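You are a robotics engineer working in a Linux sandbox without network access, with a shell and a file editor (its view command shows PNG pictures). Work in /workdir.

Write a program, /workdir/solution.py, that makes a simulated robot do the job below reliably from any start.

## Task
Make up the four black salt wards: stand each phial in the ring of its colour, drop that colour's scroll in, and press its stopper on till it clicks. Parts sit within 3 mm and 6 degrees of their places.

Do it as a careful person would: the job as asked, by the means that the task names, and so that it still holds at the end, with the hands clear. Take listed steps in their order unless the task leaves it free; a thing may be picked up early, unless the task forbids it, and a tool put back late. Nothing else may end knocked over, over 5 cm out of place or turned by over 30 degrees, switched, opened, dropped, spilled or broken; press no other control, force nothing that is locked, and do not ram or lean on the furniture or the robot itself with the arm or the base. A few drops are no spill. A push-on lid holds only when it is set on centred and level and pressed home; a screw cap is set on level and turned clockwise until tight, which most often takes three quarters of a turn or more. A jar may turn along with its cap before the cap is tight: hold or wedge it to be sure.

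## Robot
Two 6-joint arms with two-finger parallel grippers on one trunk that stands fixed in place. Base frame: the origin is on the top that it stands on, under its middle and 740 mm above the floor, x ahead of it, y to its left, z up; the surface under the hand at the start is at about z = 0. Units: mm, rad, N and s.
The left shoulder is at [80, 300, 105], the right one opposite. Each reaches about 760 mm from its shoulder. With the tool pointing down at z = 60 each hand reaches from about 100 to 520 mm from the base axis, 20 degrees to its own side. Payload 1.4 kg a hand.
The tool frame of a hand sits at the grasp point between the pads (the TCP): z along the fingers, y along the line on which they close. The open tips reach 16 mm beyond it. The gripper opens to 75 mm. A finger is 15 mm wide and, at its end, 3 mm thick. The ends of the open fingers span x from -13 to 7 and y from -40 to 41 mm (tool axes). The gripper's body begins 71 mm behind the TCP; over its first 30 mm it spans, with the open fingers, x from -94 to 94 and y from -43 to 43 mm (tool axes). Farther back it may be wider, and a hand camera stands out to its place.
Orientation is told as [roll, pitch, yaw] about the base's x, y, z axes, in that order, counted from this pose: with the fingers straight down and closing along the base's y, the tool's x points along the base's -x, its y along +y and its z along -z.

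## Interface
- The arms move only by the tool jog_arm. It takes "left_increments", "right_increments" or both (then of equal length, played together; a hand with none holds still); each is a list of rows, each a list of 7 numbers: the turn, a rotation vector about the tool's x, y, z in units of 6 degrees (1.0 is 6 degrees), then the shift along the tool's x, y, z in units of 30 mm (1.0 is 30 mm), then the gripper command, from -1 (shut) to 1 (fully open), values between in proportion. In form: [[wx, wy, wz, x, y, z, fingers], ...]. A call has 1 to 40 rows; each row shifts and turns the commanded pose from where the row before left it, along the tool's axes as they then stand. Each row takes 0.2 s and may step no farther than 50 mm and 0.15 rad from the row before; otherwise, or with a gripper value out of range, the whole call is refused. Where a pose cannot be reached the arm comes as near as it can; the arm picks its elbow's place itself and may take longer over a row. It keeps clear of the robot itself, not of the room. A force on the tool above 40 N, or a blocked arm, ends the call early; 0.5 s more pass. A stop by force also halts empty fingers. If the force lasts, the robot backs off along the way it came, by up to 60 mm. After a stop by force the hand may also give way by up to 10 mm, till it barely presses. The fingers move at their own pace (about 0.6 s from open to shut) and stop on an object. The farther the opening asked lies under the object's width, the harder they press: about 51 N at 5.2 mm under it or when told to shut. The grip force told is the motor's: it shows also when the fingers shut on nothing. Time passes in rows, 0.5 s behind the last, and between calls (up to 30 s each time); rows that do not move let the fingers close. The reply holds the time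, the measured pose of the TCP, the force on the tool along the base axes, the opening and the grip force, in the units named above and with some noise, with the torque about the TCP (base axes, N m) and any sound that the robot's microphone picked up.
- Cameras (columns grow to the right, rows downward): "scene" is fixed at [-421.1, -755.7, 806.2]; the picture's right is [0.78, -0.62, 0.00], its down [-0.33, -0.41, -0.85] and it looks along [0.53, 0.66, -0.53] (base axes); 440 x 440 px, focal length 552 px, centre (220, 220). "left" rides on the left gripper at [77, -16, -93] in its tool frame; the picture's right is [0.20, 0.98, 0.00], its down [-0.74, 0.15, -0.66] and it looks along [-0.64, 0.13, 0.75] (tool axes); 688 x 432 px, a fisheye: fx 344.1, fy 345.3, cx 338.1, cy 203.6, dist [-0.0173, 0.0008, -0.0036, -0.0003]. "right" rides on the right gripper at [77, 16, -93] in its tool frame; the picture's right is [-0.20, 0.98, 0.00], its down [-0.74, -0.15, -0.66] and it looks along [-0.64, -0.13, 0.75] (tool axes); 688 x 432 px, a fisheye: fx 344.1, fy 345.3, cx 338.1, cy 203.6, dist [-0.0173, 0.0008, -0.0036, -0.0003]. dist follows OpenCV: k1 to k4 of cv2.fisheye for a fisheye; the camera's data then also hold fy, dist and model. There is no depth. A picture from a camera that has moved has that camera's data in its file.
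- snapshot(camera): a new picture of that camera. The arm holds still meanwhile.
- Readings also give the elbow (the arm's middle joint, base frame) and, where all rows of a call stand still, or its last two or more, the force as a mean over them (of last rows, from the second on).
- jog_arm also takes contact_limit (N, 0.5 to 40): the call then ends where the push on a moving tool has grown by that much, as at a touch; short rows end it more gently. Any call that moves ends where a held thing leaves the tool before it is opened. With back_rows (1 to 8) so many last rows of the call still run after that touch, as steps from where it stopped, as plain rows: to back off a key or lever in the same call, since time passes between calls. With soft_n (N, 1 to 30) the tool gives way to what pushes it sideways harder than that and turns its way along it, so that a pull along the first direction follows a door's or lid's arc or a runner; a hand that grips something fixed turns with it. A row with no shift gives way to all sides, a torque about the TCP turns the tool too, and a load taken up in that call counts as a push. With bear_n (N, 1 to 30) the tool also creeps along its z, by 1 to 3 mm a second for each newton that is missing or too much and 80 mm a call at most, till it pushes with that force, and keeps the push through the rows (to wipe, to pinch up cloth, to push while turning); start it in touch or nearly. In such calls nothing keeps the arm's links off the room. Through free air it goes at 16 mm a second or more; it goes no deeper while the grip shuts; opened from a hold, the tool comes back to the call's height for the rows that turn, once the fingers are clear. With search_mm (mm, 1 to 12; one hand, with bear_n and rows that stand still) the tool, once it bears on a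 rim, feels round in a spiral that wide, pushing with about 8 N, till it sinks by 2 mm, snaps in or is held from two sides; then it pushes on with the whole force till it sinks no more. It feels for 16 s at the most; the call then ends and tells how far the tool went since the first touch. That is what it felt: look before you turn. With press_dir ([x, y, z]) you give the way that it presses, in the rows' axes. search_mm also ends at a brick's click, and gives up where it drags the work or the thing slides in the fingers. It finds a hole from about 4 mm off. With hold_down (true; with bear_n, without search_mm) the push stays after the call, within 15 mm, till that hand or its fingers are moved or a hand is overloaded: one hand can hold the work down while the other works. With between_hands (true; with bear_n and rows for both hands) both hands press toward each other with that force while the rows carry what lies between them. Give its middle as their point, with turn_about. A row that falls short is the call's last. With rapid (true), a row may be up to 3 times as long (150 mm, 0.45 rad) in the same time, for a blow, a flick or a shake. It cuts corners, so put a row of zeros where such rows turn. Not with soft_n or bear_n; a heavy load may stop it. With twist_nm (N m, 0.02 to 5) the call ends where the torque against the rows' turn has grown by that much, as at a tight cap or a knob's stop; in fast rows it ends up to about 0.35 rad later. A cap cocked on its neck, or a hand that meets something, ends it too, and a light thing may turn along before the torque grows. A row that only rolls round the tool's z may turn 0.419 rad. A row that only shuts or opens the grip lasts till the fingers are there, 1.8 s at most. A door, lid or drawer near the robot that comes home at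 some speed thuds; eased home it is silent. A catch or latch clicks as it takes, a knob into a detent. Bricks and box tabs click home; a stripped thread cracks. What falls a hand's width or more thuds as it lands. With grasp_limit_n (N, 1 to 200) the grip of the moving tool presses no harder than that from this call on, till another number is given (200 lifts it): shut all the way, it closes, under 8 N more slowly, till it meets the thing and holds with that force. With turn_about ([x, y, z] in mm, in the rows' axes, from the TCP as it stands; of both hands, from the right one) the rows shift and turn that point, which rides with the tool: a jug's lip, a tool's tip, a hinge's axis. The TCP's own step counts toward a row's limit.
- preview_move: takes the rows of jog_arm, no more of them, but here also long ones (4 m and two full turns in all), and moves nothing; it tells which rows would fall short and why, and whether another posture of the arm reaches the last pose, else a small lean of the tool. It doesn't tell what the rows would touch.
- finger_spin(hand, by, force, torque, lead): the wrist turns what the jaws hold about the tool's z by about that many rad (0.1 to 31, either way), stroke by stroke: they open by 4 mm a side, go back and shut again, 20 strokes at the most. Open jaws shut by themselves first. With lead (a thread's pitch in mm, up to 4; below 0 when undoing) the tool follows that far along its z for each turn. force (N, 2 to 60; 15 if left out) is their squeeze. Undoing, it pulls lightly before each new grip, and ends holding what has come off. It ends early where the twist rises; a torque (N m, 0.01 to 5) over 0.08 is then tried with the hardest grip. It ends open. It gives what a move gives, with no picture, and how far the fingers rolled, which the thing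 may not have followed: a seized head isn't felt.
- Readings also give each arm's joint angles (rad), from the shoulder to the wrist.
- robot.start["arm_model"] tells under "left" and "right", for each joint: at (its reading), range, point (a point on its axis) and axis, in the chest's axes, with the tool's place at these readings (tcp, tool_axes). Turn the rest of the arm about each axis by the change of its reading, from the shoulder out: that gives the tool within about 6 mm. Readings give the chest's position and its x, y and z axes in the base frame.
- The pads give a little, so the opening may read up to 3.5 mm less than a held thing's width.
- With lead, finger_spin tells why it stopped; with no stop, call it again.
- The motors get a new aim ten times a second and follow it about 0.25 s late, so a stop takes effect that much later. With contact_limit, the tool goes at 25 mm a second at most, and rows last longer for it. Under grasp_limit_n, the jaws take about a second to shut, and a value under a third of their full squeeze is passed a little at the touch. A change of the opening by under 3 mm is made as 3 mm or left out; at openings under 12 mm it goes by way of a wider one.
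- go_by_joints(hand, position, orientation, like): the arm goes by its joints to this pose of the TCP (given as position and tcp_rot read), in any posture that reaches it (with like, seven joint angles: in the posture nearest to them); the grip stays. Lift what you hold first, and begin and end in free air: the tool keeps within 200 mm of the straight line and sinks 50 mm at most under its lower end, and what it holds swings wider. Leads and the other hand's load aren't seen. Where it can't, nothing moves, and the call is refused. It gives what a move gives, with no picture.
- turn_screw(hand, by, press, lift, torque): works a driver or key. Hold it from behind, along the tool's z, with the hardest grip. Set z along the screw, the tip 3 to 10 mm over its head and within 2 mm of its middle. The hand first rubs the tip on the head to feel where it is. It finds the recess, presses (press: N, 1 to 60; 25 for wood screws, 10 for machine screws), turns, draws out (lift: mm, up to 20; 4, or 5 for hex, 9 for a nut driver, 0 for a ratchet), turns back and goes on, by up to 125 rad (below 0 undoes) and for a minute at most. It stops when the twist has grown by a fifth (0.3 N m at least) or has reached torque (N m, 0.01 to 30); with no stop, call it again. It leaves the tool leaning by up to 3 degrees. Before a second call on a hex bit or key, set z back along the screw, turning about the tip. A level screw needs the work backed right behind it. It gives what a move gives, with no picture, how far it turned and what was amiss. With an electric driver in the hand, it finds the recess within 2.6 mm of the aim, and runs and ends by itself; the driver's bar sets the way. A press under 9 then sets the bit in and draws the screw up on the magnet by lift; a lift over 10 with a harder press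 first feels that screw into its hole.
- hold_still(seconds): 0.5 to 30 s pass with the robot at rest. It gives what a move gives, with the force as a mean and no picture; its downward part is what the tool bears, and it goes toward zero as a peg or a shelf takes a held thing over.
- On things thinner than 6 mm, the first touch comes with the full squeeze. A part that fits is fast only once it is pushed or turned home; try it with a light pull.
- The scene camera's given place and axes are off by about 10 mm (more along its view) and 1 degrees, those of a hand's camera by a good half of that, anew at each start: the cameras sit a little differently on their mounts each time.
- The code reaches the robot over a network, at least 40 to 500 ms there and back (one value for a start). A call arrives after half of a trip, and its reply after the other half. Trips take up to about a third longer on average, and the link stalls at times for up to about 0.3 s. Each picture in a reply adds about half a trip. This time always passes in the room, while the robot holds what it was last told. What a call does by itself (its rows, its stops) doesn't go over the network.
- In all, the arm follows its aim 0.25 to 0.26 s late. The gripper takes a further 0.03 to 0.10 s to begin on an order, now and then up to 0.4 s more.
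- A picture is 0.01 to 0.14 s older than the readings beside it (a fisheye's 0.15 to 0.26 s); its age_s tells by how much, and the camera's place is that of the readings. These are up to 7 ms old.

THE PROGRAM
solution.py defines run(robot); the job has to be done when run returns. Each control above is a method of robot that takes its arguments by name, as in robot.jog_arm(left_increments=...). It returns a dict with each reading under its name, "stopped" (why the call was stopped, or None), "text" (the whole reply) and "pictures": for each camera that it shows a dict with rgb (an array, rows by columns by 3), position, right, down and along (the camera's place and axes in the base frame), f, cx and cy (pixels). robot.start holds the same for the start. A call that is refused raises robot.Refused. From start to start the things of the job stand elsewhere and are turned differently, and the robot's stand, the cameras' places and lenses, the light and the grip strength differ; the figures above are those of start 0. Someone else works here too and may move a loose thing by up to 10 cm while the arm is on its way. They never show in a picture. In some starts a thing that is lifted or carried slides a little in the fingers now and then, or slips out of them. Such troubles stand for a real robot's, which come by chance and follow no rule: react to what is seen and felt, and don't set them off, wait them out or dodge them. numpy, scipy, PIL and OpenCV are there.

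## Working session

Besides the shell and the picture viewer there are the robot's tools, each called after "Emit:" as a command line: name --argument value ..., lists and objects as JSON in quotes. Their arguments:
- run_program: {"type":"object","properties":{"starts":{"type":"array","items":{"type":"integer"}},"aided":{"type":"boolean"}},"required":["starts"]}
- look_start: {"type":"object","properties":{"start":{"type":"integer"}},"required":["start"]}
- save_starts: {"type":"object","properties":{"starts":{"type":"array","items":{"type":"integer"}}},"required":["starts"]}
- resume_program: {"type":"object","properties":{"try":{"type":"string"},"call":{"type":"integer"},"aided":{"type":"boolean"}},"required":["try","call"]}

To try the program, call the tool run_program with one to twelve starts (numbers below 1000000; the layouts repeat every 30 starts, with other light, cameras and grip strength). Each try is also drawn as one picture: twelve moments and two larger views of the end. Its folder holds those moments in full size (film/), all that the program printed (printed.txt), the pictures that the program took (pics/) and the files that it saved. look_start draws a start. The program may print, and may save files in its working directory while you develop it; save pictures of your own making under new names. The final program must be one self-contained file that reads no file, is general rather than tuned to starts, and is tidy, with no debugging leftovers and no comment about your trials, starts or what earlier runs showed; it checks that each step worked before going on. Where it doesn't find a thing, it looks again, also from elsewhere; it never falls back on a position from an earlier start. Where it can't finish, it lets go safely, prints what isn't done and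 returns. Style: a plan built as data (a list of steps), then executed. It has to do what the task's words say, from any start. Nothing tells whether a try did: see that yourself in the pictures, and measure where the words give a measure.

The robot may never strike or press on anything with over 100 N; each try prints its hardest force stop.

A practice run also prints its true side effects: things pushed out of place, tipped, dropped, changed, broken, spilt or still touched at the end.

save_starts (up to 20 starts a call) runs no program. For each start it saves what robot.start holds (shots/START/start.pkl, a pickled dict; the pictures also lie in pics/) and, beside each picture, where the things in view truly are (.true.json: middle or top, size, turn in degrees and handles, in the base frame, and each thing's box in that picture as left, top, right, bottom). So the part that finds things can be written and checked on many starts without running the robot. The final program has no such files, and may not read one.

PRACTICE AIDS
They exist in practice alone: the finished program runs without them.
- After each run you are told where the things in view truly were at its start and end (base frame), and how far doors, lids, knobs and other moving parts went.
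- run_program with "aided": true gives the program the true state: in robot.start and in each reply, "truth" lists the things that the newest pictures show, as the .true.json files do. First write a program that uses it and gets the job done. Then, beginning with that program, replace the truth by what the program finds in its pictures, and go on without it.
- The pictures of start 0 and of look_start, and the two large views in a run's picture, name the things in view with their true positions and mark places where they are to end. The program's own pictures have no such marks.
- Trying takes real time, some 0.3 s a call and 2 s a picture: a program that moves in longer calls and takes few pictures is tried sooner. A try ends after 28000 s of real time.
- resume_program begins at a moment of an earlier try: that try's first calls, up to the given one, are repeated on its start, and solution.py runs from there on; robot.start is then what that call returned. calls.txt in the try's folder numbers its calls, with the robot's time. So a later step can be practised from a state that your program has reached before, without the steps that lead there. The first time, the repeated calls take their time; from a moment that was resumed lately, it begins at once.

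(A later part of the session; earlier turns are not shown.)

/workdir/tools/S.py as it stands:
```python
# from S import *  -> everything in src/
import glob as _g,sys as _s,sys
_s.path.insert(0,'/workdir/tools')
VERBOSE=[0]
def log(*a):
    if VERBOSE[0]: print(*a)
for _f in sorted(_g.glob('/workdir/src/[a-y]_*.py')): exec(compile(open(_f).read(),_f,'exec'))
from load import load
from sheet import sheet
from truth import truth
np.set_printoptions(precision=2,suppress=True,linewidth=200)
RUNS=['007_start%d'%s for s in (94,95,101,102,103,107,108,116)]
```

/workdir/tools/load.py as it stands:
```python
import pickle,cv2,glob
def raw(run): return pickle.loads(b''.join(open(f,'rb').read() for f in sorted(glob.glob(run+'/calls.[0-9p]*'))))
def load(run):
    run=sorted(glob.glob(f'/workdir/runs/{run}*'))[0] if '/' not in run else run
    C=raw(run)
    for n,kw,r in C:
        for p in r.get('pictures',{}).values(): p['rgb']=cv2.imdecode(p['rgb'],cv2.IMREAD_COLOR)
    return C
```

```bash
cd /workdir; cat src/e_view.py src/f_model.py | head -420; cat tools/rec.py tools/off.py tools/st.sh
```

```text
# ---------------------------------------------------------------- seeing parts in one picture

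# How a load may have slid in the fingers, the likeliest first: the ranges of its drop, side shift and swing
# (mm and degrees), how far a fit may depart from those, and the score that ends the search.
SLIDES = [
    (([0], [0], [0]), (1, 0.3, 0.6), 1.05),
    ((range(-8, 42, 2), [0], range(-28, 29, 4)), (2, 0.4, 1.5), 0.95),
    ((range(-6, 31, 3), range(-10, 11, 2), range(-48, 49, 8)), (2, 1.5, 3), 0.6),
]


def fill(canvas, pixels, value):
    cv2.fillPoly(canvas, [np.int32(np.round(pixels * 16))], value, cv2.LINE_8, 4)


def joined(mask, reach):
    """The mask with its narrow gaps closed."""
    disc = cv2.getStructuringElement(cv2.MORPH_ELLIPSE, (2 * round(reach) + 1,) * 2)
    return cv2.morphologyEx(np.uint8(mask), cv2.MORPH_CLOSE, disc) > 0


def sample(image, pixels):
    """The image at these pixels, and zero outside it."""
    column, row = np.moveaxis(np.int32(np.round(pixels)), -1, 0)
    inside = (column >= 0) & (column < image.shape[1]) & (row >= 0) & (row < image.shape[0])
    return image[row * inside, column * inside] * inside


@dataclass
class Sighting:
    """A part's centre and axis in a camera's frame; the weight turns a misfit into standard deviations."""
    view: "View"
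    thing: Thing
    state: np.ndarray
    weight: np.ndarray
    quality: float
    misfit: float = 0.0


class View:
    """A hand camera's picture and the arm's state when it was taken."""

    def __init__(self, picture, arm):
        self.image, self.lens, self.arm = cv2.LUT(picture["rgb"], arm.balance), Lens(picture), arm
        self.q, self.ways, self.width, self.load = arm.q, arm.ways, arm.width, arm.load
        self.slack, self.masks = np.zeros(6), {}
        self.place()

    def place(self):
        self.pose = self.arm.true_tool(self.q, self.ways, self.slack) @ self.arm.mount

    @property
    def eye(self):
        return self.pose[:3, 3]

    def pixels(self, points):
        return self.lens.project((points - self.eye) @ self.pose[:3, :3])

    def rays(self, pixels):
        return self.lens.rays(pixels) @ self.pose[:3, :3].T

    def mask(self, colour):
        if colour not in self.masks:
            smooth = cv2.GaussianBlur(self.image, (0, 0), 0.7)
            self.masks[colour] = (paint(smooth, colour) > 0) & (smooth.max(-1) > 24)
            if colour in ("yellow", "cream"):
                self.masks[colour] &= cv2.dilate(np.uint8(self.mask("green")), np.ones((7, 7), np.uint8)) == 0
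        return self.masks[colour]

    @cached_property
    def lit(self):
        """The pixels that are bright enough to show a colour."""
        brightness = cv2.GaussianBlur(self.image, (0, 0), 0.7).max(-1)
        return brightness > max(30, np.median(brightness) / 4)

    def blobs(self, colour):
        """The middles and areas of the patches of this colour."""
        _, _, stats, middles = cv2.connectedComponentsWithStats(np.uint8(joined(self.mask(colour), 4)))
        return [(middle, area) for middle, area in zip(middles[1:], stats[1:, 4]) if area > 60]

    def on_paper(self, pixel, area):
        """Whether the surroundings of a patch are white or grey, not wood."""
        around = np.float32([sample(self.image[..., k], pixel + CIRCLE * (area ** 0.5 + 4)) for k in (0, 2)])
        return np.median((around[0] - around[1]) / (around[0] + 1)) < 0.2

    def uncovered(self, sides, load=None):
        """The pixels that these fingers and the load leave free."""
        canvas = np.zeros(self.image.shape[:2], np.uint8)
        cv2.circle(canvas, np.int32(self.lens.centre), 335, 1, -1)
        for shape in self.arm.shadows(self.lens, self.width, sides, load):
            fill(canvas, shape, 0)
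        return cv2.erode(canvas, np.ones((5, 5), np.uint8))

    @cached_property
    def open(self):
        return self.uncovered((1, -1), self.load)

    def clear(self, thing, others, canvas=None):
        """The pixels where nothing covers the thing or could be taken for it."""
        canvas = self.open.copy() if canvas is None else canvas
        for other in others:
            if other.hides(thing, self.eye):
                fill(canvas, self.pixels(other.silhouette(self.eye)), 0)
            elif other.colour == thing.colour and other.in_line(thing, self.eye):
                shapes = [self.pixels(shape) for shape in other.shapes(self.eye, PATCHES[other.kind][0])]
                cv2.fillPoly(canvas, [np.int32(np.round(shape)) for shape in shapes], 0)
        return canvas

    def render(self, thing, patch, margin=8):
        """The pixels round a patch, and which of them it should colour."""
        shapes = [self.pixels(shape) for shape in thing.shapes(self.eye, patch)]
        corner = np.floor(shapes[0].min(0)) - margin
        width, height = np.int32(np.minimum(shapes[0].max(0) + margin - corner, 400))
        canvas = np.zeros((height, width), np.uint8)
        for shape, value in zip(shapes, (1, 0)):
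            fill(canvas, shape - corner, value)
        return corner + np.stack(np.meshgrid(np.arange(width), np.arange(height)), -1), canvas > 0

    def telling(self, thing, pixels):
        """Which of these pixels could show the thing's colour: none in deep shade, in glare on its top or by its cork."""
        canvas, corner = np.uint8(sample(self.lit, pixels)), pixels[0, 0]
        if thing.kind in ("scroll", "stopper") and thing.upright:
            top = np.zeros_like(canvas)
            fill(top, self.pixels(outline(self.eye, thing.centre, thing.axis, BODIES[thing.kind][2:])) - corner, 1)
            canvas[(top & sample(self.mask("glare"), pixels)) > 0] = 0
        elif thing.kind == "stopper":
            corks = [np.int32(np.round(self.pixels(shape) - corner)) for shape in thing.shapes(self.eye, PATCHES["stopper"][0])[1:]]
            cv2.polylines(canvas, corks, True, 0, 2)
        return canvas > 0

    def overlap(self, thing, clear):
        """How well the thing's colour matches the picture, what share of it is in view, and how far off it seems."""
        if unit(thing.centre - self.eye) @ self.pose[:3, 2] < 0.5:
            return 0.0, 0.0, np.zeros(3)
        pixels, drawn = self.render(thing, PATCHES[thing.kind][0])
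        open_to_view = sample(clear, pixels) > 0
        seen = np.uint8(sample(self.mask(shade(*thing.key)), pixels))
        if thing.kind in ("scroll", "stopper") and (seen & drawn).any():
            hull = np.zeros_like(seen)
            fill(hull, cv2.convexHull(cv2.findNonZero(seen & drawn))[:, 0], 1)
            seen |= hull & (thing.kind == "scroll" or sample(self.mask("glare"), pixels))
        seen = joined(seen, 700 / np.linalg.norm(thing.centre - self.eye))
        open_to_view &= seen | self.telling(thing, pixels)
        shown, seen = drawn & open_to_view, seen & open_to_view
        share = shown.sum() / max(drawn.sum(), 1)
        if not shown.any() or not seen.any():
            return 0.0, share, np.zeros(3)
        rays = self.rays(np.array([pixels[seen].mean(0), pixels[shown].mean(0)]))
        spots = rays / np.minimum(rays[:, 2:], -0.1) * (thing.centre[2] - self.eye[2])
        return (shown & seen).sum() / (shown | seen).sum(), share, spots[0] - spots[1]

    def tint(self, scroll, clear):
        """How much of a scroll's colour shows through the glass of its phial."""
        pixels, drawn = self.render(scroll, Patch([(5, -12), (5, 17)]))
        column, row = np.int32(pixels[drawn & (sample(clear, pixels) > 0)]).T
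        return (np.median(hues(self.image[row, column]), 0) - GLASS) @ TINTS[scroll.colour] if len(row) else 0

    def contour(self, thing, patch, clear):
        """Points on a patch's visible outline, their pixels and the normals there."""
        around, drawn = self.render(thing, patch)
        found = []
        for shape, sign in zip(thing.shapes(self.eye, patch), (1, -1)):
            line = np.vstack([shape, shape[:1]])
            lengths = np.linalg.norm(np.diff(self.pixels(line), axis=0), axis=1)
            pieces = subdivide(line, lengths / 2.5)
            ends = self.pixels(pieces)
            points, pixels = pieces[:, 0], ends[:, 0]
            normal = sign * normals(ends, pixels.mean(0))
            keep = sample(drawn, pixels - normal - around[0, 0]) & ~sample(drawn, pixels + 2 * normal - around[0, 0])
            keep &= (sample(clear, pixels + 2 * normal) & sample(clear, pixels - 2 * normal)) > 0
            if sign < 0:
                sideways = across(thing.axis)
                keep &= unit((points - thing.centre) @ sideways.T) @ unit(sideways @ (self.eye - thing.centre)) > 0.3
            found.append(np.column_stack([points, pixels, normal])[keep])
        return np.split(np.vstack(found), [3, 5], 1)

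    def measure(self, thing, clear, spans=(6, 3, 2), doubt=(3, 3, 3, 0.05, 0.05), any_edge=False):
        """Fit the thing's outline to the picture's edges; None if they aren't there."""
        fit, moved = thing, np.zeros(5)
        sideways = across(thing.axis)
        for span in spans:
            rows, gaps, wanted = [], [], 0
            for number, patch in enumerate(PATCHES[thing.kind]):
                points, pixels, normal = self.contour(fit, patch, clear)
                if len(points) < 8:
                    continue
                colour = "white" if patch.white else shade(*thing.key)
                ends, found = edges(self.image, pixels, normal, None if any_edge else colour, span)
                slope = np.column_stack([((self.pixels(points + step) - pixels) * normal).sum(1) for step in np.eye(3) / 10]) * 10
                tilt = ((points - fit.centre) @ fit.axis)[:, None] * (slope @ sideways.T)
                tilt -= (points - fit.centre) @ sideways.T * (slope @ fit.axis)[:, None]
                rows.append(np.column_stack([slope, tilt, np.tile(np.eye(2)[number], (len(points), 1))])[found])
                gaps.append(((ends - pixels) * normal).sum(1)[found])
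                wanted += len(points)
            if sum(map(len, gaps)) < max(14, 0.35 * wanted):
                return None
            rows, gaps = np.vstack(rows), np.concatenate(gaps)
            prior, step = np.r_[doubt, 0.25, 0.25] ** -2.0, np.zeros(7)
            for scale in np.geomspace(span, span / 4, 5):
                weights = 1 / (1 + ((gaps - rows @ step) / scale) ** 2) ** 2 / 0.5 ** 2
                information, pull = rows.T * weights @ rows, rows.T @ (weights * gaps)
                step = np.linalg.solve(information + np.diag(prior), pull - prior * np.r_[moved, 0, 0])
            moved += step[:5]
            last, fit = fit, Thing(thing.kind, thing.colour, fit.centre + step[:3], unit(fit.axis + step[3:5] @ sideways))
        quality = (abs(gaps - rows @ step) < 0.7).sum() / max(wanted, 30)
        if quality < 0.45:
            return None
        covariance = np.linalg.inv(information + np.diag(np.array([40, 40, 40, 0.6, 0.6, 0.25, 0.25]) ** -2))
        step = covariance @ pull
        whiten = np.linalg.inv(np.linalg.cholesky(covariance[:5, :5] + np.diag([0.1, 0.1, 0.1, 0.005, 0.005]) ** 2))
        axes = self.pose[:3, :3]
        state = np.r_[(last.centre + step[:3] - self.eye) @ axes, (last.axis + step[3:5] @ sideways) @ axes]
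        return Sighting(self, thing, state, np.hstack([whiten[:, :3] @ axes, whiten[:, 3:] @ sideways @ axes]), quality)

    def find_load(self):
        """The load's pose in the tool frame as this picture shows it, or None if it isn't in the hand."""
        load, mount, pinch = self.load, self.arm.mount, np.array([0, 1.0, 0])
        tool, clear = self.pose @ np.linalg.inv(mount), self.uncovered([np.sign(mount[1, 3])])
        down = unit(-tool[2, :3] * [1, 0, 1])
        side = np.cross(down, pinch)

        def slid(drop, aside, angle):
            return load.carried(frame(turn(angle * DEG * pinch), PAD) @ frame(position=drop * down + aside * side - PAD))

        def match(guess):
            return self.overlap(guess.carried(tool), clear)[0]

        def oddness(slide):
            return abs(slide[1]) / 150 + abs(slide[2]) / 250

        def fitted(slide, doubt):
            guess = slid(*slide)
            sighting = self.measure(guess.carried(tool), clear, (3, 2, 2), (2, 2, 2, 0.05, 0.05), any_edge=True)
            if not sighting:
                return 0, guess
            swing = np.cross(pinch, [guess.centre - PAD, guess.axis]).ravel() * DEG
            ways = np.column_stack([np.r_[down, 0, 0, 0], np.r_[side, 0, 0, 0], swing, *np.kron(np.diag([0.4, 0.01]), pinch)])
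            ways[:, :3] *= doubt
            slopes = sighting.weight @ np.kron(np.eye(2), mount[:3, :3].T) @ ways
            gap = sighting.weight @ (sighting.state - guess.carried(np.linalg.inv(mount)).state)
            step = np.linalg.solve(slopes.T @ slopes + np.eye(5), slopes.T @ gap)
            misfit, state = np.linalg.norm(np.r_[slopes @ step - gap, step]), guess.state + ways @ step
            fit = Thing(*load.key, state[:3], unit(state[3:]))
            log("   load", slide, round(sighting.quality, 2), round(match(fit), 2), (step[:3] * doubt).round(1), misfit.round(1)) if not any(slide) else 0  # DBG
            colour = match(fit)
            return (sighting.quality + colour / 2 - misfit / 30 - oddness(slide)) * (colour > 0.42), fit

        best = (0.5, None)
        for slides, doubt, enough in SLIDES:
            slides = sorted(itertools.product(*slides), key=lambda slide: oddness(slide) - match(slid(*slide)))
            score, fit = max((fitted(slide, doubt) for slide in slides[:12]), key=lambda guess: guess[0])
            if len(slides) > 1: log("   slid?", slides[0], round(match(slid(*slides[0])), 2), round(score, 2), (fit.state - load.state).round(2))  # DBG
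            best = (score, fit) if score > best[0] + 0.12 else best
            if best[0] > enough:
                return best[1]
        return slid(*slides[0]) if match(slid(*slides[0])) > 0.55 else None
# ---------------------------------------------------------------- where an arm truly is

class ArmModel:
    """An arm's readings, and the errors that lie between them and the true pose of its tool."""

    # Rows: joint offsets, sag per N m, play, and shift and turn of the base and of the tool (mm and degrees).
    UNITS = np.where((np.arange(5)[:, None] > 2) & (np.arange(6) < 3), 1, DEG)
    USUAL = UNITS * [[0, 0.3, 0, 0.3, 0, 0], [0, 0, 0, 0.6, 0.3, 0], [-0.15, 0, 0, 0, 0, 0],
                     [1, 0, 1, 0, -0.9, 0], [0, 0.3, 0, 0, 0, 0]]
    DOUBT = UNITS * [[1, 1, 1.5, 4, 2.5, 2.5], [0.01, 0.15, 0.2, 0.5, 0.5, 0.1], [0.07, 0.04, 0.04, 0.08, 0.08, 0.08],
                     [1.5, 1.5, 2, 0.3, 0.6, 0.1], [0.6, 0.6, 0.6, 0.4, 0.4, 0.4]]
    SLACK = np.array([0.08, 0.05, 0.05, 0.08, 0.1, 0.1]) * DEG

    def __init__(self, hand, start):
        self.hand = hand
        self.chain = Chain(start["arm_model"][hand], np.array(start["chest position"]))
        self.errors = self.USUAL
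        self.ready = self.chain.inverse(frame(attitude(0, 0), self.chain.base + [338, 0, 120])[None])[0]
        self.ready_torques, self.ready_tcp = self.chain.gravity(self.ready), self.chain.forward(self.ready)[0][:3, 3]
        self.q, self.ways, self.load = self.chain.home, np.zeros(6), None
        self.note(start)
        self.balance = white_balance(start["pictures"][hand]["rgb"])
        self.told_mount = self.mount = np.linalg.inv(self.reading) @ self.camera_reading(start["pictures"][hand])

    @staticmethod
    def camera_reading(picture):
        axes = np.column_stack([picture["right"], picture["down"], picture["along"]])
        return frame(turn(rotvec(axes)), picture["position"])

    def note(self, reply):
        """Take in the readings of a reply."""
        axes = Rotation.from_euler("xyz", reply[f"{self.hand}_tcp_rot"]).as_matrix() * [-1, 1, -1]
        self.reading = frame(axes, reply[f"{self.hand}_position"])
        self.width = reply[f"{self.hand}_gripper_width"]
        self.force = np.linalg.norm(reply[f"{self.hand}_contact_force"])
        self.reply = reply  # DBG
        q = self.chain.inverse(self.reading[None])[0]
        q = q if np.isfinite(q).all() else np.array(reply[f"{self.hand}_joint angles"])[self.chain.used]
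        self.q, self.ways = q, np.clip(self.ways + (q - self.q) / (0.15 * DEG), -1, 1)

    def footing(self, errors):
        """The true pose of the arm's base, given that the tool's position reads about right in the ready pose."""
        offset, sag, _, base, _ = errors
        tilt, tcp = turn(base[3:]), self.chain.forward(self.ready + offset + sag * self.ready_torques)[0][:3, 3]
        return frame(tilt, base[:3] + self.ready_tcp - tilt @ tcp)

    def true_tool(self, q, ways, slack=0, errors=None, torques=None):
        offset, sag, play, _, tool = errors = self.errors if errors is None else errors
        torques = self.chain.gravity(q) if torques is None else torques
        poses = self.chain.forward(q + offset + sag * torques + play * ways + slack)[0]
        return self.footing(errors) @ poses @ frame(turn(tool[3:]), tool[:3])

    def joints_for(self, poses, ways=0, slack=0):
        """The joint readings at which the tool truly has these poses; NaN beyond the reach."""
        offset, sag, play, _, tool = self.errors
        flange = np.linalg.inv(frame(turn(tool[3:]), tool[:3]))
        q = self.chain.inverse(np.linalg.inv(self.footing(self.errors)) @ poses @ flange)
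        q = q - offset - play * ways - slack
        return q - sag * self.chain.gravity(q - sag * self.chain.gravity(q))

    def shadows(self, lens, width, sides, load):
        """The outlines of the fingers, their rail and their load in this hand's pictures."""
        bodies = [(FINGER_BULK + [0, width / 2, 0]) * [1, side, 1] for side in sides]
        bodies += [np.array(list(itertools.product((-94, 0), (-45, 45), (-63, -75))))]
        bodies += [load.silhouette(self.mount[:3, 3])] if load else []
        camera = np.linalg.inv(self.mount)
        return [cv2.convexHull(np.float32(lens.project(apply(camera, body))))[:, 0] for body in bodies]

    def find_fingers(self, views):
        """Correct the camera's mount, so that the open fingers fall where these pictures show them."""
        image, lens = np.mean([np.float32(view.image) for view in views], 0), views[0].lens
        image *= 170 / np.median(image.max(-1))
        pieces = subdivide(FINGER_OUTLINE, [24, 6, 2, 14, 14]) + [0, views[0].width / 2, 0]
        pieces = np.stack([pieces, pieces * [1, -1, 1]])

        def mount(change):
            return frame(turn(change[3:]) @ self.told_mount[:3, :3], self.told_mount[:3, 3] + change[:3])

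        def seen(change, points=pieces[:, :, 0].reshape(-1, 3)):
            return lens.project(apply(np.linalg.inv(mount(change)), points))

        normal = np.vstack([normals(ends, ends[:, 0].mean(0)) for ends in seen(np.zeros(6), pieces)])
        shifts = np.array(list(itertools.product(np.arange(-20, 21, 2.0), repeat=3)))
        trials = seen(np.zeros(6), pieces[:, :, 0].reshape(-1, 3) - shifts[:, None])
        level = np.log(cv2.GaussianBlur(image.max(-1), (0, 0), 2) + 6)
        contrast = np.clip(sample(level, trials + 4 * normal) - sample(level, trials - 4 * normal), -0.5, 0.7)
        change = np.r_[shifts[contrast.mean(1).argmax()], 0, 0, 0]
        doubt = np.array([6, 6, 6, 0.4 * DEG, 0.4 * DEG, 0.4 * DEG])
        for span in (7, 3, 2):
            ends, found = edges(image, seen(change), normal, "dark", span)
            change = least_squares(lambda c: np.r_[((seen(c) - ends) * normal).sum(1)[found] / 0.5, c / doubt],
                                   change, loss="soft_l1", x_scale=doubt).x
        if (abs(((seen(change) - ends) * normal).sum(1))[found] < 0.6).sum() > 0.4 * len(found):
            self.mount = mount(change)


def adjust(arms, sightings, rounds=2, tolerance=4.0):
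    """Fit the arms' errors, each picture's slack and the parts' poses to all sightings at once."""
    if not sightings:
        return
    views = list(dict.fromkeys(s.view for s in sightings))
    things = list(dict.fromkeys(s.thing for s in sightings))
    in_view = np.array([views.index(s.view) for s in sightings])
    of_thing = np.array([things.index(s.thing) for s in sightings])
    of_arm = np.array([arms.index(view.arm) for view in views])
    states, weights = np.array([s.state for s in sightings]), np.array([s.weight for s in sightings])
    q, ways = np.array([view.q for view in views]), np.array([view.ways for view in views])
    torques = np.array([view.arm.chain.gravity(view.q) for view in views])

    def cameras(errors, slack):
        poses = np.empty((len(views), 4, 4))
        for number, arm in enumerate(arms):
            own = of_arm == number
            poses[own] = arm.true_tool(q[own], ways[own], slack[own], errors[number].reshape(5, 6), torques[own]) @ arm.mount
        return poses

    def misfits(errors, slack, parts):
        poses, part = cameras(errors, slack)[in_view], parts[of_thing]
        local = np.stack([part[:, :3] - poses[:, :3, 3], unit(part[:, 3:])], 1) @ poses[:, :3, :3]
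        return np.einsum("nij,nj->ni", weights, local.reshape(-1, 6) - states)

    blocks = [np.array([arm.errors.ravel() for arm in arms]), np.array([view.slack for view in views]),
              np.array([thing.state for thing in things])]
    starts = np.cumsum([0] + [block.size for block in blocks])
    expected = np.r_[np.tile(ArmModel.USUAL.ravel(), len(arms)), np.zeros(blocks[1].size),
                     np.ravel([thing.expected for thing in things])]
    prior = np.r_[np.tile(ArmModel.DOUBT.ravel(), len(arms)), np.tile(ArmModel.SLACK, len(views)),
                  np.ravel([thing.spread for thing in things])] ** -2
    columns = np.hstack([start + owner[:, None] * block.shape[1] + np.arange(block.shape[1])
                         for start, owner, block in zip(starts, (of_arm[in_view], in_view, of_thing), blocks)])
    for _ in range(rounds):
        misfit = misfits(*blocks)
        slopes = np.stack([misfits(*blocks[:k], block + 1e-5 * nudge, *blocks[k + 1:]) - misfit
                           for k, block in enumerate(blocks) for nudge in np.eye(block.shape[1])], -1) * 1e5
        trust = 1 / np.sqrt(1 + (misfit ** 2).sum(1, keepdims=True) / tolerance ** 2)
        jacobian = sparse.csr_matrix(((slopes * trust[..., None]).ravel(), np.repeat(columns, 5, 0).ravel(),
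                                      np.arange(misfit.size + 1) * columns.shape[1]), (misfit.size, starts[3]))
        pull = jacobian.T @ (misfit * trust).ravel() + prior * (np.concatenate(blocks, None) - expected)
        step = np.linalg.solve((jacobian.T @ jacobian).toarray() + np.diag(prior), pull)
        blocks = [block - step[start:start + block.size].reshape(block.shape) for start, block in zip(starts, blocks)]
    for arm, errors in zip(arms, blocks[0]):
        arm.errors = errors.reshape(5, 6)
    for view, slack, pose in zip(views, blocks[1], cameras(*blocks[:2])):
        view.slack, view.pose = slack, pose
    for thing, state in zip(things, blocks[2]):
        thing.state = state
    for sighting, misfit in zip(sightings, misfits(*blocks)):
        sighting.misfit = np.linalg.norm(misfit)
import pickle as _pickle, time as _time
np.set_printoptions(precision=2, suppress=True, linewidth=200)
class Recorder:
    def __init__(self, robot):
        self._r = robot; self.start = robot.start; self.Refused = robot.Refused
        self.calls = [('start', {}, self._slim(robot.start))]
    def _slim(self, r):
        r = dict(r)
        r['pictures'] = {c: {**p, 'rgb': cv2.imencode('.png', p['rgb'])[1]} for c, p in r.get('pictures', {}).items()}
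        return r
    def __getattr__(self, name):
        f = getattr(self._r, name)
        def call(**kw):
            r = f(**kw); self.calls.append((name, kw, self._slim(r))); return r
        return call
    def save(self):
        d = _pickle.dumps(self.calls)
        for i in range(0, len(d), 35000000): open('calls.%02d' % (i // 35000000), 'wb').write(d[i:i + 35000000])
def log(*a):
    with open('log.txt', 'a') as f: print(*a, file=f)
# offline(run) -> Job after the recorded survey, with the current source (cached)
from S import *
import glob,pickle,os,time
class Fake:
    Refused=KeyError
    def __init__(s,C): s.C=C; s.i=0; s.start=C[0][2]
    def __getattr__(s,name):
        if name.startswith('__') or name=='C': raise AttributeError
        def f(**kw):
            s.i+=1; assert s.C[s.i][0]==name; return s.C[s.i][2]
        return f
def offline(run,fresh=False):
    f=f'/workdir/v/job_{run}.pkl'
    if fresh or not os.path.exists(f):
        J=Job(Fake(load(glob.glob(f'/workdir/runs/{run}')[0]))); J.survey()
        for a in J.arms: a.robot=None
        for v in J.world.views: v.masks={}
        pickle.dump(J,open(f,'wb'))
    return pickle.load(open(f,'rb'))
#!/bin/bash
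# st.sh RUNPREFIX : short status of runs
for d in /workdir/runs/$1_start*; do echo "== $(basename $d): $(grep -c '^stand\|^drop\|^press' $d/log.txt) attempts; entering $(grep entering $d/log.txt | awk -F'[][]' '{split($2,a," "); printf "%.0f ", a[3]}'); hops $(grep -c ' hop ' $d/log.txt); slid $(grep -c 'slid?' $d/log.txt)"; grep -n "SETBACK\|Traceback\|in place False" $d/log.txt | cut -c1-150 | head -${2:-8}; grep LEFT $d/log.txt | cut -c1-200; done
```

```bash
cd /workdir; cat tools/t46.py tools/t47.py; cat tools/wcache.py tools/fin.py; ls runs/017_start11
```

```text
from S import *
import pickle,re,collections
st,out=pickle.load(open('../runs/018_start0/probe.pkl','rb'))
arm=ArmModel('left',st); ch=arm.chain
if __name__=='__main__':
    print(ch.base,ch.points.round(),ch.limits.T)
    c=collections.Counter(); ex={}
    for tag,P,r in out:
        k=re.sub(r'[-0-9.]+','N',r['text'])[:160]; c[k]+=1; ex[k]=(tag,len(P),r)
    for k,n in c.most_common(9): print(n,str(ex[k])[:700])
from t46 import *
arm.errors=np.zeros((5,6)); B=[]
def parts(pose,w=45):
    q=ch.inverse(pose[None]); m,r=arm_balls(arm,q,w); m=m[0]; h=r!=LINK
    up=np.linalg.norm(m[:,None]-m[None,~h][:,:4],axis=-1).min(-1)-40
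    D=dict(upper=up,ped=Rod(ch.base+55*UP,UP,66,130).distance(m),other=Rod(ch.base*[1,-1,1]+55*UP,UP,66,130).distance(m),trunk=TRUNK.distance(m))
    o={}
    for k,d in D.items():
        d=np.where(h|(k in('trunk','other')),d-r,999); i=d.argmin(); o[k]=(d[i],hand_balls(w)[i][:3].round() if h[i] else 'link%d'%(i-h.sum()),m[i].round())
    return o,q[0]
free=[]
for tag,P,r in out:
    m=re.search(r'\(row (\d+): (.*?); short by ([\d.]+)',r['text'])
    n=int(m[1])-1 if m else len(P)
    free+=[(tag,p) for p in P[:max(n-1,0)]]
    if m and n>0 and 'meet' in m[2]:
        pose=shifted(P[n],unit(P[n-1,:3,3]-P[n,:3,3])*float(m[3])); B.append((tag,pose))
if __name__=='__main__':
  for tag,pose in B:
    o,q=parts(pose); k=min(o,key=lambda k:o[k][0])
    if tag[0]!='trunk' or o[k][0]>0: print(tag,k,'%.0f'%o[k][0],o[k][1],o[k][2],'r',round(np.linalg.norm((pose[:3,3]-ch.base)[:2])))
  x=[parts(p)[0]['trunk'][0] for t,p in B if t[0]=='trunk']; print(np.percentile(x,[0,25,50,75,100]))
  x=[min(o['upper'][0],o['ped'][0]) for o in (parts(p)[0] for t,p in free if t[0]=='own')]; print('free',np.sort(x)[:60:3])
# world(run) -> (W,T) after take_stock, cached in v/w_RUN.pkl
from replay import *
import pickle,os
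def world(run,fresh=False):
    f=f'/workdir/v/w_{run}.pkl'
    if fresh or not os.path.exists(f):
        W,T,C=replay(run,10**9 if run[:3]=='007' else 50); W.take_stock()
        for v in W.views: v.masks={}
        pickle.dump((W,T),open(f,'wb'))
    return pickle.load(open(f,'rb'))
if __name__=='__main__':
    import wcache
    for r in sys.argv[1:]: wcache.world(r,True); print(r)
_w=world
def world(run,fresh=False):
    W,T=_w(run,fresh)
    for v in W.views: v.__dict__.pop('lit',None)
    return W,T
# fin.py RUNPREFIX : last known truth of each part in aided runs
from load import raw
import sys,glob,pickle,numpy as np
for d in sorted(glob.glob(f'/workdir/runs/{sys.argv[1]}_start*')):
    if not glob.glob(d+'/calls.[0-9p]*'): continue
    C=raw(d); T={}
    for n,kw,r in C:
        for t in r.get('truth',[]): T[t['name']]=t
    out=[]
    for c in ('red','green','blue','yellow'):
        p=T.get(c+' phial')
        if not p: continue
        for k,z in (('phial',60),('scroll',80),('stopper',113)):
            t=T[f'{c} {k}']; e=np.array(t['centre'])-[*p['centre'][:2],z]
            if abs(e).max()>3 or t['tilt']>6 and k!='scroll': out.append((t['name'],t['centre'],t['tilt']))
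    print(d[-12:],'OK' if not out else out)
calls.00
calls.01
calls.txt
film
film.png
log.txt
pics
printed.txt
solution.py
```

```bash
cd /workdir/tools; ./st.sh 017 14; grep -n "" ../runs/017_start11/log.txt | grep -v "view\|miss\|load\|votes" | sed -n '/press blue/,$p' | cut -c1-220 | head -90
```

```text
== 017_start0: 13 attempts; entering -8 -8 -10 -8 -8 -8 -9 -9 -6 3 1 -6 -6 -6 ; hops 13; slid 5
270:  SETBACK the green stopper has shifted
410:  SETBACK the left arm stopped short: out of reach
413:  SETBACK the right arm stopped short: out of reach
LEFT []
== 017_start10: 14 attempts; entering -6 -7 -10 -6 -6 -9 -10 -7 -6 1 -6 -6 -7 ; hops 17; slid 4
144:  SETBACK the right arm stopped short: out of reach
150:  SETBACK the right arm stopped short: out of reach
418:  SETBACK the left arm stopped short: out of reach
421:  SETBACK the right arm stopped short: out of reach
LEFT []
== 017_start11: 21 attempts; entering -8 -8 -8 -8 -8 -11 -9 -9 -0 -7 -6 -6 -6 -8 ; hops 20; slid 2
299:  SETBACK the blue stopper has shifted
303:  SETBACK the left arm finds no free way
324:  SETBACK the left arm finds no free way
331:  SETBACK the left arm stopped short: out of reach
399:  SETBACK the left arm stopped short: out of reach
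406:  SETBACK the left arm stopped short: out of reach
426:  SETBACK the left arm finds no free way
430:  SETBACK the left arm finds no free way
493:  SETBACK the blue stopper did not click
515:  SETBACK the blue stopper did not click
559:  SETBACK the left arm stopped short: out of reach
562:  SETBACK the right arm stopped short: out of reach
LEFT [('phial', 'blue'), ('scroll', 'blue'), ('stopper', 'blue')]
== 017_start14: 13 attempts; entering -8 -9 -7 -8 -8 -8 -8 -8 -6 -7 -6 -6 ; hops 16; slid 5
97:  SETBACK the blue phial is not where it was
428:  SETBACK the left arm stopped short: out of reach
431:  SETBACK the right arm stopped short: out of reach
LEFT []
== 017_start15: 12 attempts; entering -7 -8 -7 -7 -9 -12 -8 -11 -6 -5 -6 -7 ; hops 12; slid 4
379:  SETBACK the left arm stopped short: out of reach
382:  SETBACK the right arm stopped short: out of reach
LEFT []
== 017_start6: 14 attempts; entering -7 -8 -8 -9 -10 -7 -10 -8 -6 -6 -6 -6 ; hops 14; slid 6
173:  SETBACK the left arm stopped short: out of reach
180:  SETBACK the left arm stopped short: out of reach
399:  SETBACK the left arm stopped short: out of reach
402:  SETBACK the right arm stopped short: out of reach
LEFT []
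== 017_start7: 12 attempts; entering -8 -9 -8 -7 -8 -9 -8 -9 -7 -6 -6 -6 ; hops 13; slid 2
369:  SETBACK the left arm stopped short: out of reach
372:  SETBACK the right arm stopped short: out of reach
LEFT []
== 017_start9: 12 attempts; entering -3 -2 -7 -9 -1 -1 -7 -8 -6 -8 -9 -7 -6 -6 -6 -6 ; hops 13; slid 5
415:  SETBACK the left arm stopped short: out of reach
418:  SETBACK the right arm stopped short: out of reach
LEFT []
292:press blue 262
293:   hop blue stopper left lean 20 cost 0.0 direct 0.0 to [262.2 140.8 116.    0.    0.    1. ]
294:   route room 22.5 rows 36
295:   route room 32.0 rows 29
297:   found blue stopper 0.88 [ 134.02 -240.55   14.      0.      0.      1.  ]
298:   grasp shift [-33.4 -54.3  -0.5] at [ 133.  -237.3   23.9] [ 134.11 -240.57   13.99   -0.      0.01    1.  ]
299:  SETBACK the blue stopper has shifted
300:press blue 266
301:   hop blue stopper left lean 25 cost 0.5 direct 0.5 to [262.2 140.8 116.    0.    0.    1. ]
302:   route room -4.6 rows 17
303:  SETBACK the left arm finds no free way
304:   route room 36.4 rows 18
306:   route room 48.2 rows 13
308:   route room 33.1 rows 11
321:press blue 273
322:   hop blue stopper left lean 30 cost 1.9 direct 1.9 to [262.2 140.9 115.9   0.    0.    1. ]
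323:   route room -3.0 rows 22
324:  SETBACK the left arm finds no free way
325:press blue 273
326:   hop blue stopper left lean 30 cost 2.9 direct 2.9 to [262.2 140.9 115.9   0.    0.    1. ]
327:   route room 6.7 rows 21
329:   grasp shift [-0.3  0.2  0.1] at [ 136.8 -236.5   23.2] [ 133.41 -240.23   14.11    0.      0.01    1.  ]
330:   TEXT ["left hand out of reach, approached as far as the arm can: row 1 (row 1: the arm would meet the robot's body; short by 6.0 mm and 0.0 rad)"]
331:  SETBACK the left arm stopped short: out of reach
332:   route room 14.4 rows 29
334:   route room 45.9 rows 13
336:   route room 33.1 rows 11
351:press yellow 286
352:   hop yellow stopper right lean 35 cost 1.5 direct 1.5 to [370.4 132.4 116.    0.    0.    1. ]
353:   route room 33.7 rows 16
354:   route room 31.4 rows 13
356:   grasp shift [-0.1  0.  -0. ] at [ 327.1 -289.1   23.1] [ 332.79 -288.06   14.43   -0.01    0.02    1.  ]
357:   at grasp [-0.2  0.1  0. ]
358:   gripped 25.8 54.9 [-1.1 -0.1  1. ]
361:   route room 34.8 rows 20
364:   aim [-24.4 -17.6  67.9] lean 37 [370.3 132.4 116. ]
367:   trust 2.5
368:   aim [ 0.1 -1.1 22.1] lean 37 [370.3 132.4 116. ]
370:   entering (0, 0) [ 0.7  0.6 -6.1] 2.0
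371:   TEXT ['heard: snap']
372:   bear 10 [-3.5 -2.5 -2.3] [0.4, 0.8, 11.1] 25.6 snap
373:   eased [-2.6 -1.3  0.5] 1.9
375:   in place [ 0.08 -0.14  0.23  0.01  0.   -0.  ]
376:   route room 25.4 rows 36
377:   route room 56.2 rows 8
379:   route room 33.1 rows 11
381:   route room 26.0 rows 21
393:press blue 314
394:   hop blue stopper left lean 35 cost 4.4 direct 4.4 to [262.2 141.  115.8   0.    0.    1. ]
395:   route room 4.5 rows 23
397:   grasp shift [-0.2 -0.1  0.1] at [ 133.7 -234.3   22.8] [ 133.1  -240.08   14.16   -0.      0.      1.  ]
398:   TEXT ["left hand out of reach, approached as far as the arm can: row 1 (row 1: the arm would meet the robot's body; short by 4.0 mm and 0.0 rad)"]
399:  SETBACK the left arm stopped short: out of reach
400:press blue 320
401:   hop blue stopper left lean 30 cost 5.5 direct 5.5 to [262.2 141.  115.8   0.    0.    1. ]
402:   route room 6.6 rows 11
404:   grasp shift [-0.4  0.3  0.1] at [ 136.  -236.    23.4] [ 132.65 -239.77   14.24    0.      0.      1.  ]
405:   TEXT ["left hand out of reach, approached as far as the arm can: row 1 (row 1: the arm would meet the robot's body; short by 4.0 mm and 0.0 rad)"]
406:  SETBACK the left arm stopped short: out of reach
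407:   route room 15.8 rows 29
409:   route room 46.8 rows 13
411:   route room 33.2 rows 11
423:press blue 332
424:   hop blue stopper left lean 25 cost 6.6 direct 6.6 to [262.2 141.  115.8   0.    0.    1. ]
425:   route room -8.9 rows 22
426:  SETBACK the left arm finds no free way
427:press blue 332
428:   hop blue stopper left lean 30 cost 7.7 direct 7.7 to [262.2 141.  115.8   0.    0.    1. ]
429:   route room -4.0 rows 23
430:  SETBACK the left arm finds no free way
431:   route room 34.1 rows 3
433:   route room 32.6 rows 11
435:   route room 48.5 rows 13
445:   route room 53.7 rows 3
447:   route room 48.1 rows 12
449:   route room 33.2 rows 11
460:press blue 344
461:   hop blue stopper left lean 40 cost 8.1 direct 8.1 to [262.2 141.  115.8   0.    0.    1. ]
462:   route room 25.8 rows 23
464:   grasp shift [ 0.2 -0.1  0. ] at [ 138.1 -236.    22.4] [ 132.89 -239.8    14.28    0.      0.      1.  ]
465:   at grasp [ 0.6 -0.2  0.7]
466:   gripped 26.0 55.0 [0.3 0.4 1. ]
469:   route room 17.6 rows 23
472:   slid? (0, 0, 0) 0.91 1.03 [ 0.23  0.11  0.1  -0.01  0.    0.01]
474:   aim [-27.1  17.7  66.1] lean 40 [262.2 141.  115.8]
477:   trust 4.5
478:   aim [-1.   1.5 19. ] lean 41 [262.2 141.  115.8]
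481:   entering (0, 0) [ 1.8 -1.  -6.5] 2.3
482:   bear 10 [-0.9  1.6 -2.2] [0.8, 0.5, 10.5] 26.0 
483:   TEXT ["left hand out of reach, approached as far as the arm can: row 5 (row 5: the arm would meet the robot's body; short by 4.0 mm and 0.017 rad)"]
```

```bash
cd /workdir/tools; python3 t47.py | cut -c1-120 | awk 'NR%2==0' | head -70; cat ed.py
```

```text
('own', -40, 90, 70) ped 14 [ -8.  34. -57.] [146. 343. 109.] r 121
('own', -40, -90, 70) ped 13 [ -8. -34. -57.] [146. 257. 109.] r 121
('own', -30, -45, 20) upper 8 [ 80. -12. -98.] [147. 306. 145.] r 110
('own', -30, 90, 70) ped 11 [ -8.  34. -57.] [147. 335. 115.] r 122
('own', -30, -90, 70) ped 11 [ -8. -34. -57.] [147. 265. 115.] r 122
('own', -20, -45, 20) ped 7 [ 80. -12. -98.] [143. 321. 139.] r 121
('own', -20, 90, 70) ped 10 [ -8.  34. -57.] [148. 327. 121.] r 123
('own', -20, -90, 70) ped 10 [ -8. -34. -57.] [148. 273. 121.] r 123
('own', -10, 0, 70) upper -12 [ 80.  12. -98.] [109. 312. 180.] r 111
('own', -10, -45, 20) ped -4 [ 80. -12. -98.] [131. 335. 130.] r 123
('own', -10, 90, 20) ped 13 [ -8.  34. -57.] [154. 318.  75.] r 129
('own', -10, 90, 120) ped 14 [-1. 25. -0.] [143. 301. 120.] r 108
('own', -10, -90, 70) ped 8 [ -8. -34. -57.] [148. 282. 125.] r 123
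('own', 0, 0, 20) ped -2 [ 80.  12. -98.] [144. 312. 118.] r 164
('own', 0, 45, 70) ped 5 [ -8.  34. -57.] [141. 330. 127.] r 100
('own', 0, -45, 70) ped 7 [ -8. -34. -57.] [143. 270. 127.] r 102
('own', 0, 90, 70) ped 10 [ -8.  34. -57.] [151. 308. 127.] r 126
('own', 0, -90, 20) ped 11 [ -8. -34. -57.] [153. 292.  77.] r 128
('own', 0, -90, 120) ped 14 [ -1. -25.  -0.] [142. 298. 121.] r 108
('own', 10, 0, 70) ped 12 [ 80.  12. -98.] [127. 312. 153.] r 163
('own', 10, 45, 70) ped 5 [ -8.  34. -57.] [143. 323. 128.] r 109
('own', 10, -45, 70) ped 6 [ -8. -34. -57.] [145. 277. 128.] r 111
('own', 10, 90, 70) ped 10 [ -8.  34. -57.] [151. 298. 128.] r 126
('own', 10, -90, 20) ped 14 [ -8. -34. -57.] [156. 302.  78.] r 131
('own', 10, -90, 120) ped 17 [ -1. -25.  -0.] [145. 299. 121.] r 111
('own', 20, 0, 70) ped -2 [ 80.  12. -98.] [136. 312. 135.] r 185
('own', 20, 45, 20) ped -9 [ 80.  12. -98.] [ 98. 232.  85.] r 123
('own', 20, -45, 20) ped -10 [ 80. -12. -98.] [ 96. 368.  85.] r 121
('own', 20, 90, 20) ped 15 [-32.  34. -57.] [157. 311.  85.] r 132
('own', 20, -90, 20) ped 15 [-32. -34. -57.] [157. 289.  85.] r 132
('own', 30, 0, 20) ped 1 [ 80.  12. -98.] [147. 312.  65.] r 205
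('own', 30, 0, 120) upper 15 [ 80.  12. -98.] [109. 312. 165.] r 167
('own', 30, 45, 70) ped -5 [ 80.  12. -98.] [ 92. 225. 115.] r 124
('own', 30, -45, 70) ped -3 [ 80. -12. -98.] [ 97. 375. 115.] r 129
('own', 30, 90, 70) ped 9 [ -8.  34. -57.] [149. 278. 123.] r 124
('own', 30, -90, 70) ped 10 [ -8. -34. -57.] [150. 322. 123.] r 125
('own', 40, 0, 70) ped 8 [ 80.  12. -98.] [155. 312.  94.] r 219
('own', 40, 45, 20) ped -2 [ -8.  34. -57.] [141. 303.  69.] r 127
('own', 40, -45, 20) ped 19 [ 80. -12. -98.] [131. 379.  44.] r 167
('own', 50, 0, 20) ped -19 [ 80.  12. -98.] [126. 312.  22.] r 193
('own', 50, 0, 120) ped 6 [ 80.  12. -98.] [152. 312. 122.] r 219
('own', 50, 45, 70) ped 5 [ 80.  12. -98.] [104. 219.  72.] r 142
('own', 50, -45, 70) ped 5 [ 80. -12. -98.] [104. 381.  72.] r 142
('own', 60, 0, 120) ped 12 [ 80.  12. -98.] [158. 312. 100.] r 223
('own', 60, -45, 20) ped -3 [ -44.    0. -135.] [137. 367. 126.] r 144
('own', 70, 0, 70) ped 6 [  38.    0. -122.] [146. 300.  76.] r 214
('other', 20, 0, 20, 40) other 21 [-80. -34. -57.] [ 157. -262.  101.] r 514
('other', 30, -50, 20, 40) other -4 [-80. -34. -57.] [  99. -232.  109.] r 531
('other', 30, 50, 60, 40) trunk 15 link4 [112.  42. 297.] r 505
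('other', 20, 0, 110, 40) trunk 43 link4 [143.  40. 302.] r 497
('other', 30, -50, 110, 40) trunk 44 link4 [145.  33. 295.] r 513
('other', 30, -50, 20, 70) other -4 [-80.  34. -57.] [  99. -232.  109.] r 481
('other', 20, 0, 60, 70) trunk -14 link5 [ 91.  -3. 309.] r 471
('other', 0, 0, 60, 70) trunk -1 link4 [102.  18. 281.] r 429
('other', 30, 50, 110, 70) trunk -41 link5 [ 64.  -9. 329.] r 485
[-82.65 -55.94 -42.11 -16.59 144.16]
def rep(f,a,b,n=1):
    f='/workdir/src/'+f if '/' not in f else f
    s=open(f).read(); assert s.count(a)>=1,('not found',f,a[:60]); assert n==0 or s.count(a)==n,('count',s.count(a),a[:60]); open(f,'w').write(s.replace(a,b))
def between(f,a,b,new):
    f='/workdir/src/'+f; s=open(f).read(); i=s.index(a); j=s.index(b,i+1) if b else len(s); open(f,'w').write(s[:i]+new+s[j:])
```

```bash
cd /workdir/runs; cat 01[4-7]_start*/log.txt | awk '/^(stand|drop|press)/{a=$1} / trust /{print a,$2}' | sort | uniq -c; for d in 01[4-7]_start*; do echo -n "$d: "; grep "bear.*snap" $d/log.txt | awk '{printf "%s ", $2}'; echo; done
```

```text
      1 drop -0.5
      1 drop 0.0
      1 drop 1.0
      3 drop 1.5
      3 drop 2.5
      2 drop 3.5
     39 drop 4.5
      1 press 1.0
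      3 press 1.5
      3 press 2.5
      1 press 3.5
     41 press 4.5
      1 stand 1.0
      2 stand 1.5
      2 stand 3.5
      1 stand 4.0
     42 stand 4.5
014_start13: 25 25 18 10 
014_start20: 18 25 25 25 
014_start3: 18 18 18 10 
014_start4: 25 18 18 18 
015_start1: 18 18 25 18 
015_start12: 18 18 18 
015_start17: 18 18 18 18 
015_start18: 18 
015_start5: 18 18 18 
015_start8: 18 25 25 18 
016_start12: 18 18 18 18 
016_start17: 18 18 18 18 
016_start18: 25 10 18 18 
016_start5: 18 18 18 18 
017_start0: 25 25 25 
017_start10: 18 25 18 18 
017_start11: 18 18 10 
017_start14: 18 18 10 10 
017_start15: 18 18 25 25 
017_start6: 10 25 18 18 
017_start7: 18 18 25 25 
017_start9: 25 10 25 25 
```

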